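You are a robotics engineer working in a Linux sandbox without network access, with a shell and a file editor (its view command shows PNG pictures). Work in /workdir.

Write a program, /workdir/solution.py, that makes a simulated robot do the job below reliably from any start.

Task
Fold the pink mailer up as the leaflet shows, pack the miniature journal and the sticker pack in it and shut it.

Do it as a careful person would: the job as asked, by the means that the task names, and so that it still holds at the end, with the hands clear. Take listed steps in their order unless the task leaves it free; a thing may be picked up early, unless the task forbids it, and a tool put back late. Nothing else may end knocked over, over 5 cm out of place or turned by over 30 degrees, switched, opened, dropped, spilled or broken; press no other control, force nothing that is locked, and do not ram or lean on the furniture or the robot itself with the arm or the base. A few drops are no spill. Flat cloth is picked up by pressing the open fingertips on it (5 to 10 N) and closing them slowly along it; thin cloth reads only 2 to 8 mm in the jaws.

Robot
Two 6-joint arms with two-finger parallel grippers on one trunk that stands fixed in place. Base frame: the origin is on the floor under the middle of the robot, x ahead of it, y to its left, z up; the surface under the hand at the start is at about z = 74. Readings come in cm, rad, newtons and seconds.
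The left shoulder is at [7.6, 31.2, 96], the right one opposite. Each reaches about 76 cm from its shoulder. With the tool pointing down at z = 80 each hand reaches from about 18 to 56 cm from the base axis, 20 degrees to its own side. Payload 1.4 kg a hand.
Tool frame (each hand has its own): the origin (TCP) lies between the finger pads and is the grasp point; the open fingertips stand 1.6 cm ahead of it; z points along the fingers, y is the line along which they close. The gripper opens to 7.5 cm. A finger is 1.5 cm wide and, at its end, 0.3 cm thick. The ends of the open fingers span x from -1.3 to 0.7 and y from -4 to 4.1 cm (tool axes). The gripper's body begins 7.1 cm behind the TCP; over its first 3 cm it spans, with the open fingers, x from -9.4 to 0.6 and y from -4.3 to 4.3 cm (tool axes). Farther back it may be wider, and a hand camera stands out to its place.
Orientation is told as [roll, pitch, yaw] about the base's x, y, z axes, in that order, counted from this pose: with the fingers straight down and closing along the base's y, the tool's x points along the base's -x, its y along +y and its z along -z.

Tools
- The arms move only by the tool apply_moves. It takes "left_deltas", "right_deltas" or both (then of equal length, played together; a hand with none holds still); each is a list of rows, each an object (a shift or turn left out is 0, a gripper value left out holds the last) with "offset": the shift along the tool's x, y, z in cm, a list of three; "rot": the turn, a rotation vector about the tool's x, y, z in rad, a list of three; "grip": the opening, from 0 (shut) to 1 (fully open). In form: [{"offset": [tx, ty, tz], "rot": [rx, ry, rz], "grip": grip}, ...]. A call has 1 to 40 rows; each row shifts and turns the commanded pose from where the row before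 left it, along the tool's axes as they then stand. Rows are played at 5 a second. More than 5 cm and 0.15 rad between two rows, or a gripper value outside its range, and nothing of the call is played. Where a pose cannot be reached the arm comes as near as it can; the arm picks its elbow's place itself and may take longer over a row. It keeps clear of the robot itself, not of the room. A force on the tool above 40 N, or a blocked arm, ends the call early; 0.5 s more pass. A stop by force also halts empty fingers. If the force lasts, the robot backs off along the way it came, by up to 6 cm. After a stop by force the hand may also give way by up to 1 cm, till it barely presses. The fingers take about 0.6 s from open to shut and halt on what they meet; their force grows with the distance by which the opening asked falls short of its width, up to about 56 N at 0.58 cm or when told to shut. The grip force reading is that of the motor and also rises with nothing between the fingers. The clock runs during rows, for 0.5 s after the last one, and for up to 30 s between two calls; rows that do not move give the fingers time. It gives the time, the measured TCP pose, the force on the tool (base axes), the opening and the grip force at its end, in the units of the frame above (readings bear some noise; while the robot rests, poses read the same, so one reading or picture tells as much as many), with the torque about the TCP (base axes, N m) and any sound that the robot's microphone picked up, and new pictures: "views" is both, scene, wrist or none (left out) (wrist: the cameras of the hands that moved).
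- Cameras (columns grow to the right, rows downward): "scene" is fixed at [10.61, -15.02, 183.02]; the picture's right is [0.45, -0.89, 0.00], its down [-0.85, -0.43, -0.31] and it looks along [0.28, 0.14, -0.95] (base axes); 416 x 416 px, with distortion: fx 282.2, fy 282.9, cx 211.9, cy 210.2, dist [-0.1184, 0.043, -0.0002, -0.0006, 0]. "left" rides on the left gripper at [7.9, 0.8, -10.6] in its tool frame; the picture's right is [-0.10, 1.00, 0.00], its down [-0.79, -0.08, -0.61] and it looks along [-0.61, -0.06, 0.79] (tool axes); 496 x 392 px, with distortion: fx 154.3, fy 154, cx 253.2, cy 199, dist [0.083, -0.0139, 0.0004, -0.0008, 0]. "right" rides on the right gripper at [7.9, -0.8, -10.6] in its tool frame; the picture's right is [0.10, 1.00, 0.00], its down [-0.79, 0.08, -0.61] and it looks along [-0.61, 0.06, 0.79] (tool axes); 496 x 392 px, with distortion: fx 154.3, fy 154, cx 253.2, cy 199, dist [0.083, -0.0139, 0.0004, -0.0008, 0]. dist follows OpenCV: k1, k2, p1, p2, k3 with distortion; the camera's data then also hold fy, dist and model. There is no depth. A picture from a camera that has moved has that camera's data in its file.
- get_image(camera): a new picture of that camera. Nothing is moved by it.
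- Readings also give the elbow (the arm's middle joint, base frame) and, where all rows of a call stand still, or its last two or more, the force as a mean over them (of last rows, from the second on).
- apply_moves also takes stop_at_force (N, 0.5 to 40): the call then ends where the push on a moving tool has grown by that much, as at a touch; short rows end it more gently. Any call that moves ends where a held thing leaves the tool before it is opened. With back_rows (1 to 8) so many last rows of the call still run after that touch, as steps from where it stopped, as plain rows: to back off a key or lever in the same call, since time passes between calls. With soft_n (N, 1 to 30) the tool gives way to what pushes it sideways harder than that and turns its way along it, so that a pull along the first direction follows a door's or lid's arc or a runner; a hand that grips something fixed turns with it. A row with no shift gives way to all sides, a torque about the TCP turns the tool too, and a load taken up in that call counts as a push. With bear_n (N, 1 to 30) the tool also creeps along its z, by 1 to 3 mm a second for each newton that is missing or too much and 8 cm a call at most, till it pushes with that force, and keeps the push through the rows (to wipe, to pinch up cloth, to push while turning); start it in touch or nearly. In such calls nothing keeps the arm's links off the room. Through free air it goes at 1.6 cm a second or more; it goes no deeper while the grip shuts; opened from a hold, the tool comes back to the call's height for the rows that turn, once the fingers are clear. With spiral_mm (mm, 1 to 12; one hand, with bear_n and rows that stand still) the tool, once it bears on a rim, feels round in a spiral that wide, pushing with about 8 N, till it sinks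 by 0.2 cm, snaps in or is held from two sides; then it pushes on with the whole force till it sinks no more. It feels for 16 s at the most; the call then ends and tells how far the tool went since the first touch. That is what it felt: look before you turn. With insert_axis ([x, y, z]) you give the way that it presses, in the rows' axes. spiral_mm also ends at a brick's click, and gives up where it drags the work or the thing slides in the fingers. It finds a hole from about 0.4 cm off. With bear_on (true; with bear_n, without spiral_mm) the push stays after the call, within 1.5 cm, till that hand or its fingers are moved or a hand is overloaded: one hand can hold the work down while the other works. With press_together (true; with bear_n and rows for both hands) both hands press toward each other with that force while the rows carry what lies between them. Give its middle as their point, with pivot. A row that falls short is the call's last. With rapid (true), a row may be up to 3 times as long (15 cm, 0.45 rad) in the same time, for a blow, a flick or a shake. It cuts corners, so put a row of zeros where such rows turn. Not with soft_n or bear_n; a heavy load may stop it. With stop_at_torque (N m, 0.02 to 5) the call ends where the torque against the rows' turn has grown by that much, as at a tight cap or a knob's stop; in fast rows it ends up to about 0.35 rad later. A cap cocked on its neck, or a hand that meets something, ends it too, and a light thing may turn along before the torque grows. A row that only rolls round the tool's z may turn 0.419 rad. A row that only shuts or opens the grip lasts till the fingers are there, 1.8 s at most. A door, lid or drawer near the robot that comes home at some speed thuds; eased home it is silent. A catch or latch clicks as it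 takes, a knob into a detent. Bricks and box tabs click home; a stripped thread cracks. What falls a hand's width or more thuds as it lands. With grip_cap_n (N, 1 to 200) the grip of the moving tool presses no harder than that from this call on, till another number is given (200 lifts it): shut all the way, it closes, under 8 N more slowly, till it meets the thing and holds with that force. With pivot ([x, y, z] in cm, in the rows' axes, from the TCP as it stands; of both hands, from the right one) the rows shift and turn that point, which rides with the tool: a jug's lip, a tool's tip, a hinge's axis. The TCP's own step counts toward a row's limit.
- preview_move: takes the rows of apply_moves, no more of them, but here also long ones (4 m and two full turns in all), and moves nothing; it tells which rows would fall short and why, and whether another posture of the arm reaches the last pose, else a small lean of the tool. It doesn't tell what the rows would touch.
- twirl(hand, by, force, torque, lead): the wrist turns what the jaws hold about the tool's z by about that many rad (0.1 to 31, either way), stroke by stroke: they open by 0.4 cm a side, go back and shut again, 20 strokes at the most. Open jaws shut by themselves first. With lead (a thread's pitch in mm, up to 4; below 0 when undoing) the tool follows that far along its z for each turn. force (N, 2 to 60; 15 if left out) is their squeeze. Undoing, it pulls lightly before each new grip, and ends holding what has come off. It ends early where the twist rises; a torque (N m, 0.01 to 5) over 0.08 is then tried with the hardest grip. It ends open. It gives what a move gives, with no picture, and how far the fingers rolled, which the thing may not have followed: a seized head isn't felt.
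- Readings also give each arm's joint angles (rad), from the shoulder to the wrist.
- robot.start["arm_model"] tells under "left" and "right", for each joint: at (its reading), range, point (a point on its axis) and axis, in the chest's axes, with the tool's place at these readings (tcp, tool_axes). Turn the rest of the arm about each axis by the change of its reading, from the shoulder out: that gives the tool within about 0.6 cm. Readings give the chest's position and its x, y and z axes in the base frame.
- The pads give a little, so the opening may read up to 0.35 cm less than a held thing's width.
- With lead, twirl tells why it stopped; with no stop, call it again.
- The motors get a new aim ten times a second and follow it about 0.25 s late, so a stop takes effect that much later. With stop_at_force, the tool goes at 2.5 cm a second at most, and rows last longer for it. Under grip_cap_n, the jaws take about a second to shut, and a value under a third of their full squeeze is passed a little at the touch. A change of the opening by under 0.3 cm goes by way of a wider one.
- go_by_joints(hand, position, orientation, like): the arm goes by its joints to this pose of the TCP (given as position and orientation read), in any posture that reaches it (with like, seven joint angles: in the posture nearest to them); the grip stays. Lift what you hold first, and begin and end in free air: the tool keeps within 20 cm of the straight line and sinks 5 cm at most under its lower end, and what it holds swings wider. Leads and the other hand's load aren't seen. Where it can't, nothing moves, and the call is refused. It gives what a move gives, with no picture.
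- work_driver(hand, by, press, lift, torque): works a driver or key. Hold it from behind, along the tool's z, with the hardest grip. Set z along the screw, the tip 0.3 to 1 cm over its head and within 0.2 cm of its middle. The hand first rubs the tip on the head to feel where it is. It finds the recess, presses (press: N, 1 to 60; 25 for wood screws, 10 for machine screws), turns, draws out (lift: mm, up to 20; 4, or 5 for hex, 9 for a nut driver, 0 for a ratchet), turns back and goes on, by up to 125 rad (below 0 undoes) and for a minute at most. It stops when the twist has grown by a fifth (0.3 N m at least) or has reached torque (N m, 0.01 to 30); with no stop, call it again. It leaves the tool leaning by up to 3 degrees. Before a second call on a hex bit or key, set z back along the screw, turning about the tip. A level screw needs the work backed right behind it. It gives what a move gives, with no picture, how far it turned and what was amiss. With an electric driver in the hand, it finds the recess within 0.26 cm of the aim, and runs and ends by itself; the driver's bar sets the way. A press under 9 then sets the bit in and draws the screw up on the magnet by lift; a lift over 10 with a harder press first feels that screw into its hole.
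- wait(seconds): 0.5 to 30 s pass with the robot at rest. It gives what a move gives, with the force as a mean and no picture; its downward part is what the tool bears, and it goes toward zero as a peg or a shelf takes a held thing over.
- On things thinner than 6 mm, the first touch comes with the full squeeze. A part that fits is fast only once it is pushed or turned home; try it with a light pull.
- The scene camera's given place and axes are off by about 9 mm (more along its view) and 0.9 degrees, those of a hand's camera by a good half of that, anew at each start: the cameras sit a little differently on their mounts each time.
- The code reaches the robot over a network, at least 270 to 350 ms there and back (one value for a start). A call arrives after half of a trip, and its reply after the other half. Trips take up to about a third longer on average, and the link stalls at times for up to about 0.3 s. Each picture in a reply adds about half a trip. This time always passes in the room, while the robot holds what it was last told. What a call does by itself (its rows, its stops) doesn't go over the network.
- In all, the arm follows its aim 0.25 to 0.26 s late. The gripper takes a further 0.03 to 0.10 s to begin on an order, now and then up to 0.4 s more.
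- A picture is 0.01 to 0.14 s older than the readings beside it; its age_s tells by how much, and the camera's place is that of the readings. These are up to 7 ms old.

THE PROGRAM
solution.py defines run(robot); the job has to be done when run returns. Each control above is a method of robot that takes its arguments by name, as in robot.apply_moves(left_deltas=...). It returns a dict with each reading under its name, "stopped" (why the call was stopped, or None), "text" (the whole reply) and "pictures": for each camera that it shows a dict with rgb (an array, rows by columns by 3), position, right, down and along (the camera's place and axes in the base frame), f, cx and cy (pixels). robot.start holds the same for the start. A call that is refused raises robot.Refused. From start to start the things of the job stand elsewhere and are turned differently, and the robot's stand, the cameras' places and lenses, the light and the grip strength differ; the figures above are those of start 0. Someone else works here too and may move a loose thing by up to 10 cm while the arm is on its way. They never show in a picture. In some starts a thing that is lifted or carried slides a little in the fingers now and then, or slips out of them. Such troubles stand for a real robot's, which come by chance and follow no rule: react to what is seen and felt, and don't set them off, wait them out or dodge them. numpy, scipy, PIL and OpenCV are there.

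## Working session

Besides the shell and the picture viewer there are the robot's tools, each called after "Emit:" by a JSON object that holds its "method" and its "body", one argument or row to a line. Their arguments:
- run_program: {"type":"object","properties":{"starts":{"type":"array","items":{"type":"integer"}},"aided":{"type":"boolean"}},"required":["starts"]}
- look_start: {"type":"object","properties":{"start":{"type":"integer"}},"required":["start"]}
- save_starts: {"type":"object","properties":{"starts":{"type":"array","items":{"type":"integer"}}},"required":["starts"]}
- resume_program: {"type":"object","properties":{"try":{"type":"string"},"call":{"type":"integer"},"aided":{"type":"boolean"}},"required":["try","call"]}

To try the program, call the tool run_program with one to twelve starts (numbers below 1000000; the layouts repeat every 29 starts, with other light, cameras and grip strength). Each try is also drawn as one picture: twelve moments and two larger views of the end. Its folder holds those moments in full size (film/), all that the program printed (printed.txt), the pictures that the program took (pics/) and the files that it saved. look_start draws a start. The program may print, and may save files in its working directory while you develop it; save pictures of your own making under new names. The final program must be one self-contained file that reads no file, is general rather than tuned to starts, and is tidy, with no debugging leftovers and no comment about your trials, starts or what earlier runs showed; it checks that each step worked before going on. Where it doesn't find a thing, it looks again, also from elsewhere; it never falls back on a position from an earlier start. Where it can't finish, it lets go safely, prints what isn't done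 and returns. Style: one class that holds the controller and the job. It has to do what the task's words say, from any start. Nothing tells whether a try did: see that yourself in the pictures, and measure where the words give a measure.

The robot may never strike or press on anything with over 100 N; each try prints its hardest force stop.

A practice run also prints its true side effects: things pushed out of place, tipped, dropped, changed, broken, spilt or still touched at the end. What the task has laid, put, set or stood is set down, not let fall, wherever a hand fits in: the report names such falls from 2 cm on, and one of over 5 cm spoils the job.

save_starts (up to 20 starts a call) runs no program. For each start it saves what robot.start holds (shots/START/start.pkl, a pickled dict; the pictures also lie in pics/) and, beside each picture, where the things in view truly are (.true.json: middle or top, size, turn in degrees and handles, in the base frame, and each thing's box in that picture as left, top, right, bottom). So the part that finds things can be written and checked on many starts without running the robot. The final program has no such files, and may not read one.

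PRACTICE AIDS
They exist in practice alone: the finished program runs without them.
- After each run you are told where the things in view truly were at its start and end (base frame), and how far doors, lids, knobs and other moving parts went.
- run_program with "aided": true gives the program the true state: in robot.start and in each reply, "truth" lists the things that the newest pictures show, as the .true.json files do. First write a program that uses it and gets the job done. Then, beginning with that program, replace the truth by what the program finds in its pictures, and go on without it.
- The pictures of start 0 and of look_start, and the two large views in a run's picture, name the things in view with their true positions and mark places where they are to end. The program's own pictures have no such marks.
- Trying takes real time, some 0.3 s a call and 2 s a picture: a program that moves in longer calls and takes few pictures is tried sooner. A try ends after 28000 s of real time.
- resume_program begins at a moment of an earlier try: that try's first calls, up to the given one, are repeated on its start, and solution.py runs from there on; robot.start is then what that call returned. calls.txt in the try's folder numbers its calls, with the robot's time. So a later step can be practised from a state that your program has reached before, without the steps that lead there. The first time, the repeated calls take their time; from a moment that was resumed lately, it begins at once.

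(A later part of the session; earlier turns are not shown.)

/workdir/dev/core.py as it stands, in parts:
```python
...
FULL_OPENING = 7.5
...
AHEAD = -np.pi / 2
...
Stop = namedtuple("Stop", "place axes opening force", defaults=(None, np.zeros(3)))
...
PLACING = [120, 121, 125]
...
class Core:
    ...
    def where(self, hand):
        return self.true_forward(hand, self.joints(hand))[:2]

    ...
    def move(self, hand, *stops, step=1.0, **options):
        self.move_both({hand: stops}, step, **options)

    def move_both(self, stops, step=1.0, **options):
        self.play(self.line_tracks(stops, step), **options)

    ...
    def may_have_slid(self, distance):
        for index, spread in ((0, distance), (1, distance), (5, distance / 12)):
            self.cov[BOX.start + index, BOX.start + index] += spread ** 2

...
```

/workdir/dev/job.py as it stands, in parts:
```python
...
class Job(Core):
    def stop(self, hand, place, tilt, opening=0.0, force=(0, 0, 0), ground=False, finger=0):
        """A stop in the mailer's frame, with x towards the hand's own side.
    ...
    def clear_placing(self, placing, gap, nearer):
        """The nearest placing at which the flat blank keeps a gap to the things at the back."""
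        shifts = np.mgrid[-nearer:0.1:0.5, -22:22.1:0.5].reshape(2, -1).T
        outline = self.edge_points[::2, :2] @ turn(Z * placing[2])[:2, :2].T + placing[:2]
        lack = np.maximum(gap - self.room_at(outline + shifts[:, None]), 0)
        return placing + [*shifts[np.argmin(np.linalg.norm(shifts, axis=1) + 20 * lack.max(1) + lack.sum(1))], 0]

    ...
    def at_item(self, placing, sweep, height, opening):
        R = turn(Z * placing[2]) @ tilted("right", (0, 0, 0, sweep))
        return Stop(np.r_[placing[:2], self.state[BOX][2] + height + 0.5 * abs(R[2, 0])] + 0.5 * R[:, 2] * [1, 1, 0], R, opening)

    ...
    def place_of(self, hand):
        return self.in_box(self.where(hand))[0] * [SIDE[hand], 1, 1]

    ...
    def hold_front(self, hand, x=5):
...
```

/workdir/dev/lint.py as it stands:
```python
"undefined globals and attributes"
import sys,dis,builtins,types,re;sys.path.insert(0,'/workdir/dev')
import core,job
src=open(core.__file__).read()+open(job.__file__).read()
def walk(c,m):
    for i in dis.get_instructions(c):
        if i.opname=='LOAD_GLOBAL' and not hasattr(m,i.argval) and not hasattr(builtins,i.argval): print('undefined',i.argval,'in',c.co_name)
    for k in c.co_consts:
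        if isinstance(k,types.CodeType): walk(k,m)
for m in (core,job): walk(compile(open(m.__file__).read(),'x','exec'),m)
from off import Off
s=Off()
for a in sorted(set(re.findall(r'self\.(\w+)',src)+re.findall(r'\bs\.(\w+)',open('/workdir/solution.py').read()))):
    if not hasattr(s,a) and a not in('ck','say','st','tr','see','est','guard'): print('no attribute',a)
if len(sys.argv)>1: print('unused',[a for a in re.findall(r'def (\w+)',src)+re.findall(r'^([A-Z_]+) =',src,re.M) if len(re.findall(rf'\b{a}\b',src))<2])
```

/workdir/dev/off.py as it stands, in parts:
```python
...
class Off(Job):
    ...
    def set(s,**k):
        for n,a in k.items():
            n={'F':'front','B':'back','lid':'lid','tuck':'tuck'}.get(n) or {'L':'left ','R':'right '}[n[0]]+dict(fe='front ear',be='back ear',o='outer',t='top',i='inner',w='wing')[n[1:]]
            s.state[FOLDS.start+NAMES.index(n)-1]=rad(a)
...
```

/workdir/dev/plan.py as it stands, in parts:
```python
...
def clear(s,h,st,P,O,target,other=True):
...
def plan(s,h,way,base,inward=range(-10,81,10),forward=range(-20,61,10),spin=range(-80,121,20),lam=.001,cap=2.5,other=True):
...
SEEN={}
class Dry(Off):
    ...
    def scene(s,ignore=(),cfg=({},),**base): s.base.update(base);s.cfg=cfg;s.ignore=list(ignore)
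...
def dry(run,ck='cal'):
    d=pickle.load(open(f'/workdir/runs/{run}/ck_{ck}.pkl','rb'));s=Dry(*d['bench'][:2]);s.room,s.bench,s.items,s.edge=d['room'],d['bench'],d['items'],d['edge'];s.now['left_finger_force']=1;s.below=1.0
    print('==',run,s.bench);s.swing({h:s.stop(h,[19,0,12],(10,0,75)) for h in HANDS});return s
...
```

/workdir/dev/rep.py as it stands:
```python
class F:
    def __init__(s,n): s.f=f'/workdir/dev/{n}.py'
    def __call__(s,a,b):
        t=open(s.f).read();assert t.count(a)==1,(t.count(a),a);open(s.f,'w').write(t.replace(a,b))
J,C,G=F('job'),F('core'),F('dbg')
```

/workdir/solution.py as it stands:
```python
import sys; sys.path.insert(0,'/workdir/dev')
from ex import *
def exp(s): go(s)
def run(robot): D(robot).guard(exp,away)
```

```bash
cd /workdir; cat > /tmp/d4.py <<'E'
import sys;sys.path.insert(0,'/workdir/dev')
from plan import *
import plan
Dry.side_is_lifted=lambda s:True
for run,b in(('094_start10',(39,2)),('094_start13',(36,6.5)),('094_start13',(35,2))):
    plan.SEEN.clear()
    s=dry(run,'survey');s.failures=0
    s.bench[:2]=b;s.state[PLACING]=s.bench;print(b)
    s.scene(NAMES[1:])
    for f in (s.start_walls,s.fold_front,s.fold_back):
        try: f()
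        except Trouble as e: print('T',f.__name__,e)
        s.set(F=20 if f==s.start_walls else 80,B=40)
    s.hold_front('right')
E
python3 /tmp/d4.py
```

```text
== 094_start10 [39.    2.   -1.57]
(39, 2)
<module>:11/fold_front:512 l other 0.1 @[ -2.8 -11.3   0.9]
<module>:11/fold_front:513 r other -0.3 @[1.5 1.2 0.4]
<module>:11/fold_back:534 l joint3 0.5 @[-18.   11.8  11.6]
== 094_start13 [39.   15.5  -1.57]
(36, 6.5)
<module>:11/fold_front:511 l plate 0.4 @[ -2.8 -12.3   5.9]
<module>:11/fold_front:512 l other 0.1 @[ -2.8 -11.3   0.9]
<module>:11/fold_front:513 r other -0.3 @[1.5 1.2 0.4]
== 094_start13 [39.   15.5  -1.57]
(35, 2)
<module>:11/fold_front:511 l plate -0.6 @[ -2.8 -12.3   5.9]
<module>:11/fold_front:512 l other 0.1 @[ -2.8 -11.3   0.9]
<module>:11/fold_front:513 r other -0.3 @[1.5 1.2 0.4]
```

```bash
cd /workdir/dev; python3 - <<'E'
from rep import *
C("push /= max(1, np.linalg.norm(jacobian[3:] @ push) / 0.38)","push /= max(1, np.linalg.norm(jacobian[:3] @ push) / 13, np.linalg.norm(jacobian[3:] @ push) / 0.38)")
J("self.bench = self.clear_placing(np.array([max(39, self.edge + 9), 2, AHEAD]), 3, 0)","self.bench = self.clear_placing(np.array([max(39, self.edge + 9), 2, AHEAD]), 2.5, np.clip(30 - self.edge, 0, 3))")
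J("""        self.move_both(stops, step=0.6)
        self.move_both({hand: [own[-1]._replace(force=-DRAG * Z), own[-1]._replace(force=0 * Z), Stop(own[-1].place + 3 * Z, own[-1].axes)]
                        for hand, own in stops.items()})
""","""        self.move_both(stops, step=0.6)
        ends = {hand: own[-1] for hand, own in stops.items()}
        self.move_both({hand: [end._replace(place=end.place + (end.place - self.where(hand)[0]) * [1, 1, 0])]
                        for hand, end in ends.items()}, step=0.4)
        self.move_both({hand: [end._replace(force=-DRAG * Z), end._replace(force=0 * Z), Stop(end.place + 3 * Z, end.axes)]
                        for hand, end in ends.items()})
""")
J("""        for _ in range(9):
            self.may_have_slid(3)""","""        for leniency in (1, 1, 1, 1, 1.2, 1.4, 1.6, 1.8, 2):
            self.may_have_slid(3)""")
J("if np.all(np.abs(miss) < [0.9, 1.5, 0.06]):","if np.all(np.abs(miss) / leniency < [0.9, 1.5, 0.06]):")
E
cd ..; python3 dev/lint.py; W=200 dev/R 094_start12 "CK survey" "CK asideP" | grep -B8 -A3 TROUBLE
```

```text
[49] pick:290 L(-25.4 18.0 0.5) e(0.1 0.1 1.2) f(0 1 -5) w7.48/0.1
[50] pick:292 L(-25.4 17.9 0.5) w7.51/0.0
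[51] pick:293 L(-25.4 17.9 0.9) w5.35/22.0
[52] carry:320 L(-25.3 18.0 1.8) w5.35/21.3 | J(52.7 38.5 1.9 105.0 0.0)
[53] carry:321 L(-33.1 8.3 1.7) w5.35/21.5 | J(41.6 43.6 1.7 90.0 1.0)
[54] put_aside:312 L(-33.2 8.4 0.9) e(0.1 0.0 1.0) f(0 1 -6) w5.35/21.5 | J(41.7 43.7 0.9 90.0 1.0)
[55] TEXT stopped in row 2 (left hand): the force on the tool passed its limit at 40 N (the readings are from after the stop); the commanded pose is now the measured one
[56] release:304 L(-33.2 8.5 0.5) w7.48/0.2 | J(41.7 44.1 0.9 90.0 0.0)
[56] TROUBLE a move ended early (stopped in row 2 (left hand): the force on the tool passed its limit at 40 N (the readings are from after the stop); the commanded pose is now the measured one) ['put_
[56]  TRUE M(40.7 9.8 0.1 -76.0 0.0) J(41.7 44.1 0.9 90.0 0.0) P(46.0 -18.4 0.8 0.0 0.0)
[57] back_off:148 L(-33.2 8.5 0.5) w7.48/0.0
[58] release:304 L(-33.2 8.5 0.5) w7.51/0.1
```

```bash
cd /workdir/dev; python3 - <<'E'
from rep import *
J("""            self.move(hand, self.at_item(placing, sweep, -0.8, FULL_OPENING), step=0.5)
            table = self.where(hand)[0][2] - self.at_item(placing, sweep, 0, 0).place[2]
            self.move(hand, self.at_item(placing, sweep, table + 0.15, FULL_OPENING))
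""","""            self.touch_down(hand, self.at_item(placing, sweep, -0.8, FULL_OPENING), 0.15)
""")
J("""        self.move(hand, self.at_item(goal, sweep, -0.2, 0), step=0.4)
""","""        self.touch_down(hand, self.at_item(goal, sweep, -0.2, 0), -0.1)
""")
J("""    def release(self, hand, opening):
""",'''    def touch_down(self, hand, stop, above):
        """Lowers a hand towards a stop below the table's top, then aims at a height above where it has come to rest."""
        self.move(hand, stop, step=0.45)
        self.move(hand, stop._replace(place=np.r_[stop.place[:2], self.where(hand)[0][2] + above]))

    def release(self, hand, opening):
''')
J("""        x = self.place_of(hand)[0]
        self.state[PLACING] = self.bench
""","""        x = self.place_of(hand)[0]
        self.state[PLACING] = self.bench
""")
E
cd ..; python3 dev/lint.py; dev/F <<E
def exp(s): go(s)
E
```

```text
(no output)
```

Emit:
{"method": "run_program", "body": {
  "starts": [10,13,19,20,21,23,24,25,26,27,28],
  "aided": true
}}

```text
start 10: the program ran to its end; ended at 1212 s after 507 calls; force stops 0; side effects: none; picture: runs/095_start10/film.png
truly, at the start (base frame, cm): pink mailer middle [34.6, 4.3, 74.1], turned -87.0 degrees; miniature journal middle [27.8, 41.3, 74.9], turned 121.0 degrees; pink mailer inside top [35.0, 4.3, 74.3], turned -87.0 degrees; sticker pack middle [43.5, -25.1, 74.8], turned -48.0 degrees; pink mailer right front ear middle [26.5, -8.3, 74.1], turned to -0.0 degrees (shut 90.0, open 0.0); pink mailer right outer wall middle [35.3, -8.5, 74.1], turned to -0.0 degrees (shut 90.0, open 0.0); pink mailer front wall middle [25.8, 3.8, 74.1], turned to 0.0 degrees (shut 90.0, open 0.0); pink mailer right wall top middle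 [35.4, -11.8, 74.1], turned to 0.0 degrees (shut 90.0, open 0.0); pink mailer right inner wall middle [35.6, -15.0, 74.1], turned to 0.0 degrees (shut 90.0, open 0.0); pink mailer left inner wall middle [33.7, 23.5, 74.1], turned to 0.0 degrees (shut 90.0, open 0.0); pink mailer left wall top middle [33.9, 20.3, 74.1], turned to 0.0 degrees (shut 90.0, open 0.0); pink mailer left outer wall middle [34.0, 17.0, 74.1], turned to -0.0 degrees (shut 90.0, open 0.0); pink mailer right back ear middle [43.9, -7.4, 74.1], turned to 0.0 degrees (shut 90.0, open 0.0); pink mailer left front ear middle [25.4, 15.9, 74.1], turned to -0.0 degrees (shut 90.0, open 0.0); pink mailer left back ear middle [42.8, 16.8, 74.1], turned to 0.0 degrees (shut 90.0, open 0.0); pink mailer back wall middle [43.5, 4.7, 74.1], turned to -0.0 degrees (shut 90.0, open 0.0)
truly, at the end (base frame, cm): pink mailer right wall top middle [39.6, -8.6, 80.1], turned to 89.9 degrees (shut 90.0, open 0.0); pink mailer left wall top middle [39.2, 10.5, 80.1], turned to 85.4 degrees (shut 90.0, open 0.0); pink mailer right outer wall middle [39.6, -8.9, 77.1], turned to 89.5 degrees (shut 90.0, open 0.0); pink mailer left outer wall middle [39.2, 10.8, 77.1], turned to 89.5 degrees (shut 90.0, open 0.0); pink mailer right inner wall middle [39.6, -8.2, 77.2], turned to 89.4 degrees (shut 90.0, open 0.0); pink mailer left inner wall middle [39.2, 10.1, 77.2], turned to 93.9 degrees (shut 90.0, open 0.0); pink mailer left lid wing middle [39.2, 9.5, 77.6], turned to 94.5 degrees (shut 90.0, open 0.0)
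truly, parts that move: pink mailer right front ear turns from 90 (shut) to 0 (open) degrees: -0 at the start, -11.3 to 139.3 on the way, 89.5 at the end; pink mailer right outer wall turns from 90 (shut) to 0 (open) degrees: -0 at the start, -0.1 to 90.5 on the way, 89.5 at the end; pink mailer front wall turns from 90 (shut) to 0 (open) degrees: 0 at the start, 0 to 140.2 on the way, 88.9 at the end; pink mailer right wall top turns from 90 (shut) to 0 (open) degrees: 0 at the start, 0 to 92.7 on the way, 89.9 at the end; pink mailer right inner wall turns from 90 (shut) to 0 (open) degrees: 0 at the start, 0 to 110.2 on the way, 89.4 at the end; pink mailer left inner wall turns from 90 (shut) to 0 (open) degrees: 0 at the start, -1 to 112.3 on the way, 93.9 at the end; pink mailer left wall top turns from 90 (shut) to 0 (open) degrees: 0 at the start, -1 to 93.7 on the way, 85.4 at the end; pink mailer left outer wall turns from 90 (shut) to 0 (open) degrees: -0 at the start, -0 to 90.4 on the way, 89.5 at the end

start 13: the program ran to its end; ended at 525 s after 230 calls; force stops 0; side effects: none; picture: runs/095_start13/film.png
truly, at the start (base frame, cm): pink mailer middle [42.9, 12.6, 74.1], turned -58.0 degrees; miniature journal middle [41.6, 52.2, 74.9], turned -90.0 degrees; pink mailer inside top [43.3, 12.9, 74.3], turned -58.0 degrees; sticker pack middle [41.2, -16.8, 74.8], turned -162.0 degrees; pink mailer front wall middle [35.5, 8.0, 74.1], turned to 0.0 degrees (shut 90.0, open 0.0); pink mailer right front ear middle [42.0, -2.2, 74.1], turned to -0.0 degrees (shut 90.0, open 0.0); pink mailer left wall top middle [34.4, 26.3, 74.1], turned to 0.0 degrees (shut 90.0, open 0.0); pink mailer left outer wall middle [36.2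, 23.5, 74.1], turned to -0.0 degrees (shut 90.0, open 0.0); pink mailer left inner wall middle [32.7, 29.0, 74.1], turned to 0.0 degrees (shut 90.0, open 0.0); pink mailer left front ear middle [29.1, 18.3, 74.1], turned to -0.0 degrees (shut 90.0, open 0.0); pink mailer left back ear middle [43.9, 27.5, 74.1], turned to 0.0 degrees (shut 90.0, open 0.0); pink mailer right outer wall middle [49.7, 1.8, 74.1], turned to -0.0 degrees (shut 90.0, open 0.0); pink mailer right wall top middle [51.5, -1.0, 74.1], turned to 0.0 degrees (shut 90.0, open 0.0); pink mailer back wall middle [50.5, 17.3, 74.1], turned to -0.0 degrees (shut 90.0, open 0.0); pink mailer right inner wall middle [53.2, -3.7, 74.1], turned to 0.0 degrees (shut 90.0, open 0.0); pink mailer left lid wing middle [52.2, 31.2, 74.1], turned to 0.0 degrees (shut 90.0, open 0.0)
truly, at the end (base frame, cm): pink mailer middle [35.9, 6.3, 74.1], turned -89.0 degrees; miniature journal middle [40.9, 47.8, 74.9], turned -89.0 degrees; pink mailer inside top [36.3, 6.3, 74.3], turned -89.0 degrees; sticker pack middle [39.0, -42.6, 74.8], turned 88.0 degrees; pink mailer left inner wall middle [35.7, 25.3, 75.6], turned to 12.1 degrees (shut 90.0, open 0.0); pink mailer left wall top middle [35.8, 22.3, 74.3], turned to 13.3 degrees (shut 90.0, open 0.0); pink mailer left front ear middle [27.3, 18.3, 75.3], turned to 0.1 degrees (shut 90.0, open 0.0); pink mailer left outer wall middle [35.8, 19.1, 74.2], turned to 0.4 degrees (shut 90.0, open 0.0); pink mailer left back ear middle [44.1, 18.5, 75.7], turned to 0.0 degrees (shut 90.0, open 0.0); pink mailer right inner wall middle [36.2, -13.0, 74.2], turned to 0.0 degrees (shut 90.0, open 0.0); pink mailer left lid wing middle [51.4, 17.2, 80.9], turned to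 14.0 degrees (shut 90.0, open 0.0); pink mailer right wall top middle [36.1, -9.8, 74.2], turned to 0.1 degrees (shut 90.0, open 0.0); pink mailer front wall middle [27.4, 6.2, 75.3], turned to 24.2 degrees (shut 90.0, open 0.0); pink mailer right front ear middle [27.6, -5.9, 75.3], turned to 0.8 degrees (shut 90.0, open 0.0); pink mailer right outer wall middle [36.1, -6.5, 74.2], turned to 0.5 degrees (shut 90.0, open 0.0)
truly, parts that move: pink mailer front wall turns from 90 (shut) to 0 (open) degrees: 0 at the start, 0 to 57.1 on the way, 24.2 at the end; pink mailer right front ear turns from 90 (shut) to 0 (open) degrees: -0 at the start, -1.1 to 1.3 on the way, 0.8 at the end; pink mailer left wall top turns from 90 (shut) to 0 (open) degrees: 0 at the start, 0 to 33.7 on the way, 13.3 at the end; pink mailer left outer wall turns from 90 (shut) to 0 (open) degrees: -0 at the start, -0 to 12.2 on the way, 0.4 at the end; pink mailer left inner wall turns from 90 (shut) to 0 (open) degrees: 0 at the start, 0 to 31.3 on the way, 12.1 at the end; pink mailer left front ear turns from 90 (shut) to 0 (open) degrees: -0 at the start, -2.6 to 0.1 on the way, 0.1 at the end; pink mailer left back ear turns from 90 (shut) to 0 (open) degrees: 0 at the start, 0 to 0 on the way, 0 at the end; pink mailer right outer wall turns from 90 (shut) to 0 (open) degrees: -0 at the start, -0 to 4.1 on the way, 0.5 at the end
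Trouble: a move ended early (left hand out of reach, approached as far as the arm can: row 4 (row 4: the arm would meet the robot's body; short by 0.9 cm and 0.0 rad)).
Trouble: a move ended early (left hand out of reach, approached as far as the arm can: row 4 (row 4: the arm would meet the robot's body; short by 1.0 cm and 0.0 rad)).
Trouble: a move ended early (left hand out of reach, approached as far as the arm can: row 4 (row 4: the arm would meet the robot's body; short by 0.9 cm and 0.0 rad)).
Trouble: a move ended early (left hand out of reach, approached as far as the arm can: row 4 (row 4: the arm would meet the robot's body; short by 1.0 cm and 0.0 rad)).

start 19: the program ran to its end; ended at 1219 s after 523 calls; force stops 1, the hardest at 40 N; side effects: none; picture: runs/095_start19/film.png
truly, at the start (base frame, cm): pink mailer middle [47.3, -3.7, 74.1], turned -127.0 degrees; miniature journal middle [33.2, 25.5, 74.9], turned -7.0 degrees; pink mailer inside top [47.6, -4.0, 74.3], turned -127.0 degrees; sticker pack middle [44.8, -48.2, 74.8], turned -153.0 degrees; pink mailer right inner wall middle [35.6, -19.1, 74.1], turned to 0.0 degrees (shut 90.0, open 0.0); pink mailer right wall top middle [37.6, -16.5, 74.1], turned to 0.0 degrees (shut 90.0, open 0.0); pink mailer front wall middle [40.3, 1.6, 74.1], turned to 0.0 degrees (shut 90.0, open 0.0); pink mailer right back ear middle [46.9, -18.7, 74.1], turned to 0.0 degrees (shut 90.0, open 0.0); pink mailer right outer wall middle [39.6, -13.9, 74.1], turned to -0.0 degrees (shut 90.0, open 0.0); pink mailer left front ear middle [47.7, 11.2, 74.1], turned to -0.0 degrees (shut 90.0, open 0.0); pink mailer right front ear middle [33.0, -8.1, 74.1], turned to -0.0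 degrees (shut 90.0, open 0.0); pink mailer right lid wing middle [54.8, -23.1, 74.1], turned to 0.0 degrees (shut 90.0, open 0.0); pink mailer left outer wall middle [55.1, 6.5, 74.1], turned to -0.0 degrees (shut 90.0, open 0.0); pink mailer left wall top middle [57.0, 9.1, 74.1], turned to 0.0 degrees (shut 90.0, open 0.0); pink mailer back wall middle [54.4, -9.1, 74.1], turned to -0.0 degrees (shut 90.0, open 0.0); pink mailer left inner wall middle [59.0, 11.6, 74.1], turned to 0.0 degrees (shut 90.0, open 0.0)
truly, at the end (base frame, cm): pink mailer right wall top middle [38.1, -10.0, 80.0], turned to 90.7 degrees (shut 90.0, open 0.0); pink mailer left wall top middle [38.3, 9.0, 80.1], turned to 83.2 degrees (shut 90.0, open 0.0); pink mailer right outer wall middle [38.1, -10.4, 77.1], turned to 89.5 degrees (shut 90.0, open 0.0); pink mailer left outer wall middle [38.3, 9.3, 77.1], turned to 89.6 degrees (shut 90.0, open 0.0); pink mailer right inner wall middle [38.1, -9.7, 77.1], turned to 88.6 degrees (shut 90.0, open 0.0); pink mailer left lid wing middle [38.3, 8.1, 77.6], turned to 92.2 degrees (shut 90.0, open 0.0)
truly, parts that move: pink mailer right inner wall turns from 90 (shut) to 0 (open) degrees: 0 at the start, 0 to 111.4 on the way, 88.6 at the end; pink mailer right wall top turns from 90 (shut) to 0 (open) degrees: 0 at the start, 0 to 92.5 on the way, 90.7 at the end; pink mailer front wall turns from 90 (shut) to 0 (open) degrees: 0 at the start, 0 to 141 on the way, 89 at the end; pink mailer right back ear turns from 90 (shut) to 0 (open) degrees: 0 at the start, -9.1 to 167.6 on the way, 89.5 at the end; pink mailer right outer wall turns from 90 (shut) to 0 (open) degrees: -0 at the start, -0.1 to 90.5 on the way, 89.5 at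 the end; pink mailer left front ear turns from 90 (shut) to 0 (open) degrees: -0 at the start, -13 to 139.1 on the way, 89.5 at the end; pink mailer right front ear turns from 90 (shut) to 0 (open) degrees: -0 at the start, -13 to 138.5 on the way, 89.5 at the end; pink mailer right lid wing turns from 90 (shut) to 0 (open) degrees: 0 at the start, 0 to 161.6 on the way, 95.3 at the end
Trouble: a move ended early (stopped in row 1 (right hand): the force on the tool passed its limit at 40 N (the readings are from after the stop); the commanded pose is now the measured one).

start 20: the program ran to its end; ended at 576 s after 270 calls; force stops 0; side effects: none; picture: runs/095_start20/film.png
truly, at the start (base frame, cm): pink mailer middle [41.9, 11.4, 74.1], turned -149.0 degrees; miniature journal middle [30.5, 33.4, 74.9], turned -1.0 degrees; pink mailer inside top [42.1, 11.1, 74.3], turned -149.0 degrees; sticker pack middle [35.3, -18.5, 74.8], turned 173.0 degrees; pink mailer right inner wall middle [25.4, 1.5, 74.1], turned to 0.0 degrees (shut 90.0, open 0.0); pink mailer right wall top middle [28.2, 3.2, 74.1], turned to 0.0 degrees (shut 90.0, open 0.0); pink mailer right outer wall middle [31.0, 4.8, 74.1], turned to -0.0 degrees (shut 90.0, open 0.0); pink mailer right back ear middle [36.1, -2.3, 74.1], turned to 0.0 degrees (shut 90.0, open 0.0); pink mailer front wall middle [37.4, 19.0, 74.1], turned to 0.0 degrees (shut 90.0, open 0.0); pink mailer right front ear middle [27.1, 12.7, 74.1], turned to -0.0 degrees (shut 90.0, open 0.0); pink mailer right lid wing middle [41.7, -9.3, 74.1], turned to 0.0 degrees (shut 90.0, open 0.0); pink mailer left front ear middle [47.8, 25.1, 74.1], turned to -0.0 degrees (shut 90.0,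 open 0.0); pink mailer back wall middle [46.5, 3.8, 74.1], turned to -0.0 degrees (shut 90.0, open 0.0); pink mailer left outer wall middle [52.9, 18.0, 74.1], turned to -0.0 degrees (shut 90.0, open 0.0); pink mailer lid middle [51.0, -3.6, 74.1], turned to -0.0 degrees (shut 90.0, open 0.0); pink mailer left wall top middle [55.7, 19.7, 74.1], turned to 0.0 degrees (shut 90.0, open 0.0)
truly, at the end (base frame, cm): pink mailer middle [35.3, 9.4, 74.2], turned -94.0 degrees; miniature journal middle [40.0, 51.0, 74.9], turned -91.0 degrees; pink mailer inside top [35.7, 9.4, 74.3], turned -94.0 degrees; sticker pack middle [36.6, -42.8, 74.8], turned 87.0 degrees; pink mailer left inner wall middle [36.5, 28.7, 74.2], turned to 0.0 degrees (shut 90.0, open 0.0); pink mailer left front ear middle [27.4, 22.0, 74.2], turned to 0.0 degrees (shut 90.0, open 0.0); pink mailer left wall top middle [36.3, 25.4, 74.2], turned to 0.1 degrees (shut 90.0, open 0.0); pink mailer left outer wall middle [36.1, 22.2, 74.1], turned to -0.0 degrees (shut 90.0, open 0.0); pink mailer left back ear middle [44.8, 20.9, 74.2], turned to 0.1 degrees (shut 90.0, open 0.0); pink mailer front wall middle [26.5, 10.0, 74.2], turned to 0.1 degrees (shut 90.0, open 0.0); pink mailer right inner wall middle [34.0, -9.9, 74.2], turned to 0.0 degrees (shut 90.0, open 0.0); pink mailer left lid wing middle [53.6, 19.1, 74.2], turned to 0.1 degrees (shut 90.0, open 0.0); pink mailer back wall middle [44.1, 8.8, 74.1], turned to 0.0 degrees (shut 90.0, open 0.0); pink mailer right wall top middle [34.2, -6.7, 74.2], turned to 0.0 degrees (shut 90.0, open 0.0)
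truly, parts that move: pink mailer right inner wall turns from 90 (shut) to 0 (open) degrees: 0 at the start, 0 to 0 on the way, 0 at the end; pink mailer right wall top turns from 90 (shut) to 0 (open) degrees: 0 at the start, 0 to 0 on the way, 0 at the end; pink mailer right outer wall turns from 90 (shut) to 0 (open) degrees: -0 at the start, -0 to 0.1 on the way, -0 at the end; pink mailer right back ear turns from 90 (shut) to 0 (open) degrees: 0 at the start, 0 to 0.2 on the way, 0.2 at the end; pink mailer front wall turns from 90 (shut) to 0 (open) degrees: 0 at the start, 0 to 0.1 on the way, 0.1 at the end; pink mailer right front ear turns from 90 (shut) to 0 (open) degrees: -0 at the start, -0 to 0.1 on the way, 0.1 at the end; pink mailer right lid wing turns from 90 (shut) to 0 (open) degrees: 0 at the start, 0 to 0.2 on the way, 0.2 at the end; pink mailer left front ear turns from 90 (shut) to 0 (open) degrees: -0 at the start, -0 to 0.1 on the way, 0 at the end
Trouble: a move ended early (right hand out of reach, approached as far as the arm can: row 13 (row 13: the arm would meet the robot's body; short by 0.5 cm and 0.087 rad)).
Trouble: a move ended early (right hand out of reach, approached as far as the arm can: row 13 (row 13: the arm would meet the robot's body; short by 0.5 cm and 0.087 rad)).
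Trouble: a move ended early (right hand out of reach, approached as far as the arm can: row 13 (row 13: the arm would meet the robot's body; short by 0.5 cm and 0.087 rad)).
Trouble: a move ended early (right hand out of reach, approached as far as the arm can: row 13 (row 13: the arm would meet the robot's body; short by 0.5 cm and 0.087 rad)).

start 21: the program ran to its end; ended at 1151 s after 464 calls; force stops 0; side effects: none; picture: runs/095_start21/film.png
truly, at the start (base frame, cm): pink mailer middle [48.1, -1.0, 74.1], turned -55.0 degrees; miniature journal middle [48.6, 37.7, 74.9], turned -69.0 degrees; pink mailer inside top [48.4, -0.7, 74.3], turned -55.0 degrees; sticker pack middle [37.0, -28.1, 74.8], turned -89.0 degrees; pink mailer front wall middle [40.9, -6.0, 74.1], turned to 0.0 degrees (shut 90.0, open 0.0); pink mailer left front ear middle [34.0, 4.0, 74.1], turned to -0.0 degrees (shut 90.0, open 0.0); pink mailer right front ear middle [47.9, -15.9, 74.1], turned to -0.0 degrees (shut 90.0, open 0.0); pink mailer left outer wall middle [40.8, 9.5, 74.1], turned to -0.0 degrees (shut 90.0, open 0.0); pink mailer left wall top middle [38.9, 12.2, 74.1], turned to 0.0 degrees (shut 90.0, open 0.0); pink mailer right outer wall middle [55.5, -11.4, 74.1], turned to -0.0 degrees (shut 90.0, open 0.0); pink mailer left inner wall middle [37.0, 14.9, 74.1], turned to 0.0 degrees (shut 90.0, open 0.0); pink mailer right wall top middle [57.3, -14.1, 74.1], turned to 0.0 degrees (shut 90.0, open 0.0); pink mailer back wall middle [55.4, 4.1, 74.1], turned to -0.0 degrees (shut 90.0, open 0.0); pink mailer right inner wall middle [59.2, -16.8, 74.1], turned to 0.0 degrees (shut 90.0, open 0.0); pink mailer left back ear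 middle [48.3, 14.0, 74.1], turned to 0.0 degrees (shut 90.0, open 0.0); pink mailer right back ear middle [62.2, -5.9, 74.1], turned to 0.0 degrees (shut 90.0, open 0.0)
truly, at the end (base frame, cm): pink mailer left wall top middle [36.8, 9.0, 80.1], turned to 86.3 degrees (shut 90.0, open 0.0); pink mailer right wall top middle [36.5, -10.0, 80.1], turned to 90.0 degrees (shut 90.0, open 0.0); pink mailer left outer wall middle [36.8, 9.4, 77.1], turned to 89.5 degrees (shut 90.0, open 0.0); pink mailer right outer wall middle [36.5, -10.3, 77.1], turned to 89.5 degrees (shut 90.0, open 0.0); pink mailer left inner wall middle [36.8, 8.6, 77.2], turned to 93.0 degrees (shut 90.0, open 0.0); pink mailer right inner wall middle [36.5, -9.6, 77.1], turned to 89.3 degrees (shut 90.0, open 0.0); pink mailer left lid wing middle [36.8, 8.1, 77.6], turned to 93.1 degrees (shut 90.0, open 0.0)
truly, parts that move: pink mailer front wall turns from 90 (shut) to 0 (open) degrees: 0 at the start, 0 to 140.8 on the way, 89.1 at the end; pink mailer left front ear turns from 90 (shut) to 0 (open) degrees: -0 at the start, -12.6 to 139.1 on the way, 89.5 at the end; pink mailer right front ear turns from 90 (shut) to 0 (open) degrees: -0 at the start, -12.6 to 139.8 on the way, 89.5 at the end; pink mailer left outer wall turns from 90 (shut) to 0 (open) degrees: -0 at the start, -0 to 90.4 on the way, 89.5 at the end; pink mailer left wall top turns from 90 (shut) to 0 (open) degrees: 0 at the start, -0.6 to 92.8 on the way, 86.3 at the end; pink mailer right outer wall turns from 90 (shut) to 0 (open) degrees: -0 at the start, -0.1 to 90.5 on the way, 89.5 at the end; pink mailer left inner wall turns from 90 (shut) to 0 (open) degrees: 0 at the start, -0.5 to 110 on the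 way, 93 at the end; pink mailer right wall top turns from 90 (shut) to 0 (open) degrees: 0 at the start, 0 to 91.6 on the way, 90 at the end

start 23: the program ran to its end; ended at 1203 s after 475 calls; force stops 0; side effects: none; picture: runs/095_start23/film.png
truly, at the start (base frame, cm): pink mailer middle [51.5, 2.1, 74.1], turned 8.0 degrees; miniature journal middle [32.0, 47.2, 74.9], turned 40.0 degrees; pink mailer inside top [51.4, 2.5, 74.3], turned 8.0 degrees; sticker pack middle [43.4, -35.8, 74.8], turned 7.0 degrees; pink mailer left front ear middle [40.6, -8.1, 74.1], turned to -0.0 degrees (shut 90.0, open 0.0); pink mailer left inner wall middle [32.3, -0.4, 74.1], turned to 0.0 degrees (shut 90.0, open 0.0); pink mailer left wall top middle [35.5, 0.0, 74.1], turned to 0.0 degrees (shut 90.0, open 0.0); pink mailer left outer wall middle [38.8, 0.4, 74.1], turned to -0.0 degrees (shut 90.0, open 0.0); pink mailer left lid wing middle [38.4, 18.2, 74.1], turned to 0.0 degrees (shut 90.0, open 0.0); pink mailer left back ear middle [38.3, 9.2, 74.1], turned to 0.0 degrees (shut 90.0, open 0.0); pink mailer front wall middle [52.6, -6.6, 74.1], turned to 0.0 degrees (shut 90.0, open 0.0); pink mailer lid middle [49.1, 19.5, 74.1], turned to -0.0 degrees (shut 90.0, open 0.0); pink mailer back wall middle [50.3, 10.9, 74.1], turned to -0.0 degrees (shut 90.0, open 0.0); pink mailer tuck flap middle [48.0, 27.8, 74.1], turned to -0.0 degrees (shut 90.0, open 0.0); pink mailer right front ear middle [64.6, -4.9, 74.1], turned to -0.0 degrees (shut 90.0, open 0.0); pink mailer right lid wing middle [59.9, 21.1, 74.1], turned to 0.0 degrees (shut 90.0, open 0.0)
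truly, at the end (base frame, cm): pink mailer right wall top middle [39.0, -8.4, 80.1], turned to 90.2 degrees (shut 90.0, open 0.0); pink mailer left wall top middle [38.0, 10.6, 80.1], turned to 83.7 degrees (shut 90.0, open 0.0); pink mailer right outer wall middle [39.0, -8.8, 77.1], turned to 89.5 degrees (shut 90.0, open 0.0); pink mailer left outer wall middle [38.0, 10.9, 77.1], turned to 89.6 degrees (shut 90.0, open 0.0); pink mailer right inner wall middle [39.0, -8.0, 77.1], turned to 89.1 degrees (shut 90.0, open 0.0); pink mailer left lid wing middle [38.1, 9.6, 77.7], turned to 95.6 degrees (shut 90.0, open 0.0)
truly, parts that move: pink mailer left front ear turns from 90 (shut) to 0 (open) degrees: -0 at the start, -13.6 to 137.6 on the way, 89.5 at the end; pink mailer left inner wall turns from 90 (shut) to 0 (open) degrees: 0 at the start, 0 to 113.4 on the way, 95.6 at the end; pink mailer left wall top turns from 90 (shut) to 0 (open) degrees: 0 at the start, 0 to 89.6 on the way, 83.7 at the end; pink mailer left outer wall turns from 90 (shut) to 0 (open) degrees: -0 at the start, -0.1 to 90.4 on the way, 89.6 at the end; pink mailer left lid wing turns from 90 (shut) to 0 (open) degrees: 0 at the start, 0 to 162.2 on the way, 95.6 at the end; pink mailer left back ear turns from 90 (shut) to 0 (open) degrees: 0 at the start, -9.8 to 161.2 on the way, 89.5 at the end; pink mailer front wall turns from 90 (shut) to 0 (open) degrees: 0 at the start, 0 to 141.3 on the way, 89 at the end; pink mailer lid turns from 90 (shut) to 0 (open) degrees: -0 at the start, -16.1 to 91 on the way, 91 at the end

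start 24: the program ran to its end; ended at 1252 s after 520 calls; force stops 0; side effects: none; picture: runs/095_start24/film.png
truly, at the start (base frame, cm): pink mailer middle [46.7, 14.2, 74.1], turned -157.0 degrees; miniature journal middle [43.5, 35.7, 74.9], turned -124.0 degrees; pink mailer inside top [46.8, 13.8, 74.3], turned -157.0 degrees; sticker pack middle [41.0, -27.1, 74.8], turned 163.0 degrees; pink mailer right inner wall middle [28.9, 6.6, 74.1], turned to -0.0 degrees (shut 90.0, open 0.0); pink mailer right wall top middle [31.9, 7.9, 74.1], turned to -0.0 degrees (shut 90.0, open 0.0); pink mailer right back ear middle [38.9, 1.4, 74.1], turned to 0.0 degrees (shut 90.0, open 0.0); pink mailer right outer wall middle [34.9, 9.2, 74.1], turned to -0.0 degrees (shut 90.0, open 0.0); pink mailer right lid wing middle [43.6, -6.3, 74.1], turned to 0.0 degrees (shut 90.0, open 0.0); pink mailer right front ear middle [32.1, 17.5, 74.1], turned to -0.0 degrees (shut 90.0, open 0.0); pink mailer back wall middle [50.1, 6.0, 74.1], turned to -0.0 degrees (shut 90.0, open 0.0); pink mailer lid middle [53.5, -1.9, 74.1], turned to -0.0 degrees (shut 90.0, open 0.0); pink mailer tuck flap middle [56.8, -9.6, 74.1], turned to -0.0 degrees (shut 90.0, open 0.0); pink mailer front wall middle [43.2, 22.3, 74.1], turned to 0.0 degrees (shut 90.0, open 0.0); pink mailer left lid wing middle [63.6, 2.2, 74.1], turned to 0.0 degrees (shut 90.0, open 0.0); pink mailer left back ear middle [61.2, 10.9, 74.1], turned to 0.0 degrees (shut 90.0, open 0.0)
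truly, at the end (base frame, cm): pink mailer right wall top middle [37.5, -9.3, 80.1], turned to 89.3 degrees (shut 90.0, open 0.0); pink mailer left wall top middle [36.9, 9.7, 80.1], turned to 78.3 degrees (shut 90.0, open 0.0); pink mailer right outer wall middle [37.5, -9.6, 77.1], turned to 89.5 degrees (shut 90.0, open 0.0); pink mailer left outer wall middle [36.9, 10.0, 77.1], turned to 89.6 degrees (shut 90.0, open 0.0); pink mailer right inner wall middle [37.5, -8.9, 77.2], turned to 90.0 degrees (shut 90.0, open 0.0); pink mailer left inner wall middle [36.9, 9.3, 77.3], turned to 100.9 degrees (shut 90.0, open 0.0)
truly, parts that move: pink mailer right inner wall turns from 90 (shut) to 0 (open) degrees: -0 at the start, -0 to 110.7 on the way, 90 at the end; pink mailer right wall top turns from 90 (shut) to 0 (open) degrees: -0 at the start, -0 to 90.5 on the way, 89.3 at the end; pink mailer right back ear turns from 90 (shut) to 0 (open) degrees: 0 at the start, -11 to 168.5 on the way, 89.5 at the end; pink mailer right outer wall turns from 90 (shut) to 0 (open) degrees: -0 at the start, -0.1 to 90.5 on the way, 89.5 at the end; pink mailer right lid wing turns from 90 (shut) to 0 (open) degrees: 0 at the start, 0 to 157.8 on the way, 93.1 at the end; pink mailer right front ear turns from 90 (shut) to 0 (open) degrees: -0 at the start, -11 to 139.3 on the way, 89.5 at the end; pink mailer back wall turns from 90 (shut) to 0 (open) degrees: -0 at the start, -0.4 to 141.2 on the way, 91.3 at the end; pink mailer lid turns from 90 (shut) to 0 (open) degrees: -0 at the start, -15.7 to 91 on the way, 90.4 at the end
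Trouble: a move ended early (stopped in row 2 (right hand): the held thing left the tool; the commanded pose is now the measured one).

start 25: the program ran to its end; ended at 1149 s after 473 calls; force stops 0; side effects: none; picture: runs/095_start25/film.png
truly, at the start (base frame, cm): pink mailer middle [47.8, 11.6, 74.1], turned -173.0 degrees; miniature journal middle [42.5, 31.3, 74.9], turned -128.0 degrees; pink mailer inside top [47.9, 11.2, 74.3], turned -173.0 degrees; sticker pack middle [37.3, -22.1, 74.8], turned -98.0 degrees; pink mailer right front ear middle [34.8, 18.8, 74.1], turned to -0.0 degrees (shut 90.0, open 0.0); pink mailer right back ear middle [36.8, 1.5, 74.1], turned to 0.0 degrees (shut 90.0, open 0.0); pink mailer right lid wing middle [39.0, -7.2, 74.1], turned to 0.0 degrees (shut 90.0, open 0.0); pink mailer right inner wall middle [28.6, 9.3, 74.1], turned to -0.0 degrees (shut 90.0, open 0.0); pink mailer front wall middle [46.8, 20.3, 74.1], turned to 0.0 degrees (shut 90.0, open 0.0); pink mailer right wall top middle [31.8, 9.7, 74.1], turned to -0.0 degrees (shut 90.0, open 0.0); pink mailer right outer wall middle [35.1, 10.1, 74.1], turned to -0.0 degrees (shut 90.0, open 0.0); pink mailer back wall middle [48.8, 2.7, 74.1], turned to -0.0 degrees (shut 90.0, open 0.0); pink mailer lid middle [49.8, -5.9, 74.1], turned to -0.0 degrees (shut 90.0, open 0.0); pink mailer left front ear middle [58.8, 21.6, 74.1], turned to -0.0 degrees (shut 90.0, open 0.0); pink mailer tuck flap middle [50.8, -14.1, 74.1], turned to -0.0 degrees (shut 90.0, open 0.0); pink mailer left outer wall middle [60.5, 13.0, 74.1], turned to -0.0 degrees (shut 90.0, open 0.0)
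truly, at the end (base frame, cm): pink mailer right wall top middle [38.3, -9.6, 80.0], turned to 91.8 degrees (shut 90.0, open 0.0); pink mailer left wall top middle [38.0, 9.5, 80.1], turned to 83.2 degrees (shut 90.0, open 0.0); pink mailer right outer wall middle [38.3, -9.9, 77.1], turned to 89.5 degrees (shut 90.0, open 0.0); pink mailer left outer wall middle [38.0, 9.8, 77.1], turned to 89.6 degrees (shut 90.0, open 0.0); pink mailer right inner wall middle [38.3, -9.2, 77.1], turned to 87.5 degrees (shut 90.0, open 0.0); pink mailer left inner wall middle [38.0, 9.1, 77.2], turned to 96.0 degrees (shut 90.0, open 0.0)
truly, parts that move: pink mailer right front ear turns from 90 (shut) to 0 (open) degrees: -0 at the start, -13.3 to 139.6 on the way, 89.5 at the end; pink mailer right back ear turns from 90 (shut) to 0 (open) degrees: 0 at the start, -9.6 to 170.3 on the way, 89.5 at the end; pink mailer right lid wing turns from 90 (shut) to 0 (open) degrees: 0 at the start, 0 to 156.3 on the way, 92.1 at the end; pink mailer right inner wall turns from 90 (shut) to 0 (open) degrees: -0 at the start, -0 to 104.2 on the way, 87.5 at the end; pink mailer front wall turns from 90 (shut) to 0 (open) degrees: 0 at the start, 0 to 141.2 on the way, 89 at the end; pink mailer right wall top turns from 90 (shut) to 0 (open) degrees: -0 at the start, -0 to 92.8 on the way, 91.8 at the end; pink mailer right outer wall turns from 90 (shut) to 0 (open) degrees: -0 at the start, -0.1 to 90.5 on the way, 89.5 at the end; pink mailer back wall turns from 90 (shut) to 0 (open) degrees: -0 at the start, -0.5 to 110.2 on the way, 91.3 at the end

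start 26: the program ran to its end; ended at 1021 s after 464 calls; force stops 0; side effects: none; picture: runs/095_start26/film.png
truly, at the start (base frame, cm): pink mailer middle [44.6, -0.7, 74.1], turned -56.0 degrees; miniature journal middle [42.0, 27.1, 74.9], turned 132.0 degrees; pink mailer inside top [45.0, -0.5, 74.3], turned -56.0 degrees; sticker pack middle [56.2, -33.2, 74.8], turned 163.0 degrees; pink mailer left inner wall middle [33.7, 15.2, 74.1], turned to 0.0 degrees (shut 90.0, open 0.0); pink mailer left lid wing middle [53.1, 18.3, 74.1], turned to 0.0 degrees (shut 90.0, open 0.0); pink mailer left wall top middle [35.5, 12.6, 74.1], turned to 0.0 degrees (shut 90.0, open 0.0); pink mailer left back ear middle [45.0, 14.2, 74.1], turned to 0.0 degrees (shut 90.0, open 0.0); pink mailer right front ear middle [44.3, -15.6, 74.1], turned to -0.0 degrees (shut 90.0, open 0.0)
truly, at the end (base frame, cm): pink mailer middle [39.0, -0.4, 74.1], turned -89.0 degrees; miniature journal middle [41.7, 44.2, 74.9], turned 90.0 degrees; pink mailer inside top [39.4, -0.4, 74.3], turned -89.0 degrees; sticker pack middle [41.7, -41.4, 74.8], turned -59.0 degrees; pink mailer right wall top middle [39.1, -9.9, 80.0], turned to 90.9 degrees (shut 90.0, open 0.0); pink mailer right lid wing middle [46.0, -11.2, 85.9], turned to 0.4 degrees (shut 90.0, open 0.0); pink mailer left wall top middle [38.9, 9.1, 80.1], turned to 85.5 degrees (shut 90.0, open 0.0); pink mailer left lid wing middle [45.3, 10.5, 85.9], turned to 13.1 degrees (shut 90.0, open 0.0); pink mailer right inner wall middle [39.1, -9.5, 77.1], turned to 88.4 degrees (shut 90.0, open 0.0); pink mailer left outer wall middle [38.8, 9.5, 77.1], turned to 89.5 degrees (shut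 90.0, open 0.0); pink mailer right back ear middle [42.7, -9.9, 77.2], turned to 89.6 degrees (shut 90.0, open 0.0); pink mailer left inner wall middle [38.9, 8.7, 77.2], turned to 93.7 degrees (shut 90.0, open 0.0)
truly, parts that move: pink mailer left inner wall turns from 90 (shut) to 0 (open) degrees: 0 at the start, 0 to 111.8 on the way, 93.7 at the end; pink mailer left lid wing turns from 90 (shut) to 0 (open) degrees: 0 at the start, 0 to 28.2 on the way, 13.1 at the end; pink mailer left wall top turns from 90 (shut) to 0 (open) degrees: 0 at the start, 0 to 89.7 on the way, 85.5 at the end; pink mailer left back ear turns from 90 (shut) to 0 (open) degrees: 0 at the start, -9.3 to 157.6 on the way, 89.5 at the end; pink mailer right front ear turns from 90 (shut) to 0 (open) degrees: -0 at the start, -12.9 to 139.2 on the way, 89.5 at the end; pink mailer left outer wall turns from 90 (shut) to 0 (open) degrees: -0 at the start, -0 to 90.4 on the way, 89.5 at the end; pink mailer front wall turns from 90 (shut) to 0 (open) degrees: 0 at the start, -0.1 to 141 on the way, 89.3 at the end; pink mailer right inner wall turns from 90 (shut) to 0 (open) degrees: 0 at the start, 0 to 111 on the way, 88.4 at the end
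Trouble: the left hand cannot reach [ 71.2 -16.1  80.2].
Trouble: the left hand cannot reach [ 73.4 -15.4  80.2].
Trouble: the left hand cannot reach [ 75.6 -14.5  80.2].
Trouble: the left hand cannot reach [ 86.8 -26.5  80.4].
Trouble: the left hand cannot reach [ 86.6 -26.8  80.4].
Trouble: the left hand cannot reach [75.7 -5.4 80.4].
Trouble: the left hand cannot reach [ 86.8 -26.5  80.4].

start 27: the program ran to its end; ended at 1118 s after 454 calls; force stops 0; side effects: none; picture: runs/095_start27/film.png
truly, at the start (base frame, cm): pink mailer middle [43.8, -5.7, 74.1], turned -54.0 degrees; miniature journal middle [37.8, 27.7, 74.9], turned 101.0 degrees; pink mailer inside top [44.2, -5.5, 74.3], turned -54.0 degrees; sticker pack middle [37.1, -34.4, 74.8], turned 58.0 degrees; pink mailer front wall middle [36.7, -10.9, 74.1], turned to 0.0 degrees (shut 90.0, open 0.0); pink mailer right front ear middle [43.9, -20.6, 74.1], turned to -0.0 degrees (shut 90.0, open 0.0); pink mailer right outer wall middle [51.4, -16.0, 74.1], turned to -0.0 degrees (shut 90.0, open 0.0); pink mailer right wall top middle [53.3, -18.7, 74.1], turned to 0.0 degrees (shut 90.0, open 0.0); pink mailer left front ear middle [29.6, -1.1, 74.1], turned to -0.0 degrees (shut 90.0, open 0.0); pink mailer left inner wall middle [32.4, 9.9, 74.1], turned to 0.0 degrees (shut 90.0, open 0.0); pink mailer right inner wall middle [55.2, -21.3, 74.1], turned to 0.0 degrees (shut 90.0, open 0.0); pink mailer left wall top middle [34.3, 7.3, 74.1], turned to 0.0 degrees (shut 90.0, open 0.0); pink mailer left outer wall middle [36.3, 4.6, 74.1], turned to -0.0 degrees (shut 90.0, open 0.0); pink mailer back wall middle [51.0, -0.5, 74.1], turned to -0.0 degrees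 (shut 90.0, open 0.0); pink mailer right back ear middle [58.0, -10.3, 74.1], turned to 0.0 degrees (shut 90.0, open 0.0); pink mailer left back ear middle [43.7, 9.2, 74.1], turned to 0.0 degrees (shut 90.0, open 0.0)
truly, at the end (base frame, cm): pink mailer right wall top middle [38.9, -9.8, 80.1], turned to 90.1 degrees (shut 90.0, open 0.0); pink mailer left wall top middle [38.1, 9.3, 80.1], turned to 86.3 degrees (shut 90.0, open 0.0); pink mailer right outer wall middle [38.9, -10.1, 77.1], turned to 89.5 degrees (shut 90.0, open 0.0); pink mailer right inner wall middle [38.8, -9.4, 77.1], turned to 89.2 degrees (shut 90.0, open 0.0); pink mailer left outer wall middle [38.1, 9.6, 77.1], turned to 89.5 degrees (shut 90.0, open 0.0); pink mailer left inner wall middle [38.1, 8.9, 77.2], turned to 93.0 degrees (shut 90.0, open 0.0); pink mailer left lid wing middle [38.2, 8.2, 77.7], turned to 96.1 degrees (shut 90.0, open 0.0)
truly, parts that move: pink mailer front wall turns from 90 (shut) to 0 (open) degrees: 0 at the start, 0 to 141.3 on the way, 89 at the end; pink mailer right front ear turns from 90 (shut) to 0 (open) degrees: -0 at the start, -13.6 to 139.5 on the way, 89.5 at the end; pink mailer right outer wall turns from 90 (shut) to 0 (open) degrees: -0 at the start, -0.1 to 90.5 on the way, 89.5 at the end; pink mailer right wall top turns from 90 (shut) to 0 (open) degrees: 0 at the start, 0 to 92 on the way, 90.1 at the end; pink mailer left front ear turns from 90 (shut) to 0 (open) degrees: -0 at the start, -13.6 to 137.4 on the way, 89.5 at the end; pink mailer left inner wall turns from 90 (shut) to 0 (open) degrees: 0 at the start, 0 to 113.6 on the way, 93 at the end; pink mailer right inner wall turns from 90 (shut) to 0 (open) degrees: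 0 at the start, 0 to 110.5 on the way, 89.2 at the end; pink mailer left wall top turns from 90 (shut) to 0 (open) degrees: 0 at the start, 0 to 89.9 on the way, 86.3 at the end

start 28: the program ran to its end; ended at 1138 s after 465 calls; force stops 0; side effects: none; picture: runs/095_start28/film.png
truly, at the start (base frame, cm): pink mailer middle [44.7, 1.8, 74.1], turned -83.0 degrees; miniature journal middle [44.5, 45.1, 74.9], turned -84.0 degrees; pink mailer inside top [45.1, 1.8, 74.3], turned -83.0 degrees; sticker pack middle [32.1, -39.2, 74.8], turned -132.0 degrees; pink mailer right front ear middle [37.4, -11.2, 74.1], turned to -0.0 degrees (shut 90.0, open 0.0); pink mailer front wall middle [35.9, 0.8, 74.1], turned to 0.0 degrees (shut 90.0, open 0.0); pink mailer right outer wall middle [46.2, -10.9, 74.1], turned to -0.0 degrees (shut 90.0, open 0.0); pink mailer right wall top middle [46.5, -14.2, 74.1], turned to 0.0 degrees (shut 90.0, open 0.0); pink mailer right inner wall middle [46.9, -17.4, 74.1], turned to 0.0 degrees (shut 90.0, open 0.0); pink mailer right back ear middle [54.7, -9.2, 74.1], turned to 0.0 degrees (shut 90.0, open 0.0); pink mailer left front ear middle [34.6, 12.8, 74.1], turned to -0.0 degrees (shut 90.0, open 0.0); pink mailer back wall middle [53.5, 2.8, 74.1], turned to -0.0 degrees (shut 90.0, open 0.0); pink mailer left outer wall middle [43.2, 14.5, 74.1], turned to -0.0 degrees (shut 90.0, open 0.0); pink mailer left wall top middle [42.9, 17.8, 74.1], turned to 0.0 degrees (shut 90.0, open 0.0); pink mailer left inner wall middle [42.5, 21.0, 74.1], turned to 0.0 degrees (shut 90.0, open 0.0); pink mailer right lid wing middle [63.5, -7.0, 74.1], turned to 0.0 degrees (shut 90.0, open 0.0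)
truly, at the end (base frame, cm): pink mailer left wall top middle [35.7, 9.9, 80.1], turned to 86.9 degrees (shut 90.0, open 0.0); pink mailer left outer wall middle [35.7, 10.2, 77.1], turned to 89.5 degrees (shut 90.0, open 0.0); pink mailer right wall top middle [36.9, -9.1, 80.1], turned to 90.2 degrees (shut 90.0, open 0.0); pink mailer left lid wing middle [35.8, 8.9, 77.7], turned to 94.8 degrees (shut 90.0, open 0.0); pink mailer right outer wall middle [36.9, -9.4, 77.1], turned to 89.5 degrees (shut 90.0, open 0.0); pink mailer right inner wall middle [36.8, -8.7, 77.1], turned to 89.1 degrees (shut 90.0, open 0.0)
truly, parts that move: pink mailer right front ear turns from 90 (shut) to 0 (open) degrees: -0 at the start, -13.5 to 138.1 on the way, 89.5 at the end; pink mailer front wall turns from 90 (shut) to 0 (open) degrees: 0 at the start, 0 to 141.3 on the way, 89.1 at the end; pink mailer right outer wall turns from 90 (shut) to 0 (open) degrees: -0 at the start, -0.1 to 90.5 on the way, 89.5 at the end; pink mailer right wall top turns from 90 (shut) to 0 (open) degrees: 0 at the start, 0 to 92.7 on the way, 90.2 at the end; pink mailer right inner wall turns from 90 (shut) to 0 (open) degrees: 0 at the start, 0 to 110 on the way, 89.1 at the end; pink mailer right back ear turns from 90 (shut) to 0 (open) degrees: 0 at the start, -9.5 to 167.1 on the way, 89.5 at the end; pink mailer left front ear turns from 90 (shut) to 0 (open) degrees: -0 at the start, -13.5 to 139 on the way, 89.5 at the end; pink mailer back wall turns from 90 (shut) to 0 (open) degrees: -0 at the start, -0.6 to 110.3 on the way, 91.3 at the end
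```

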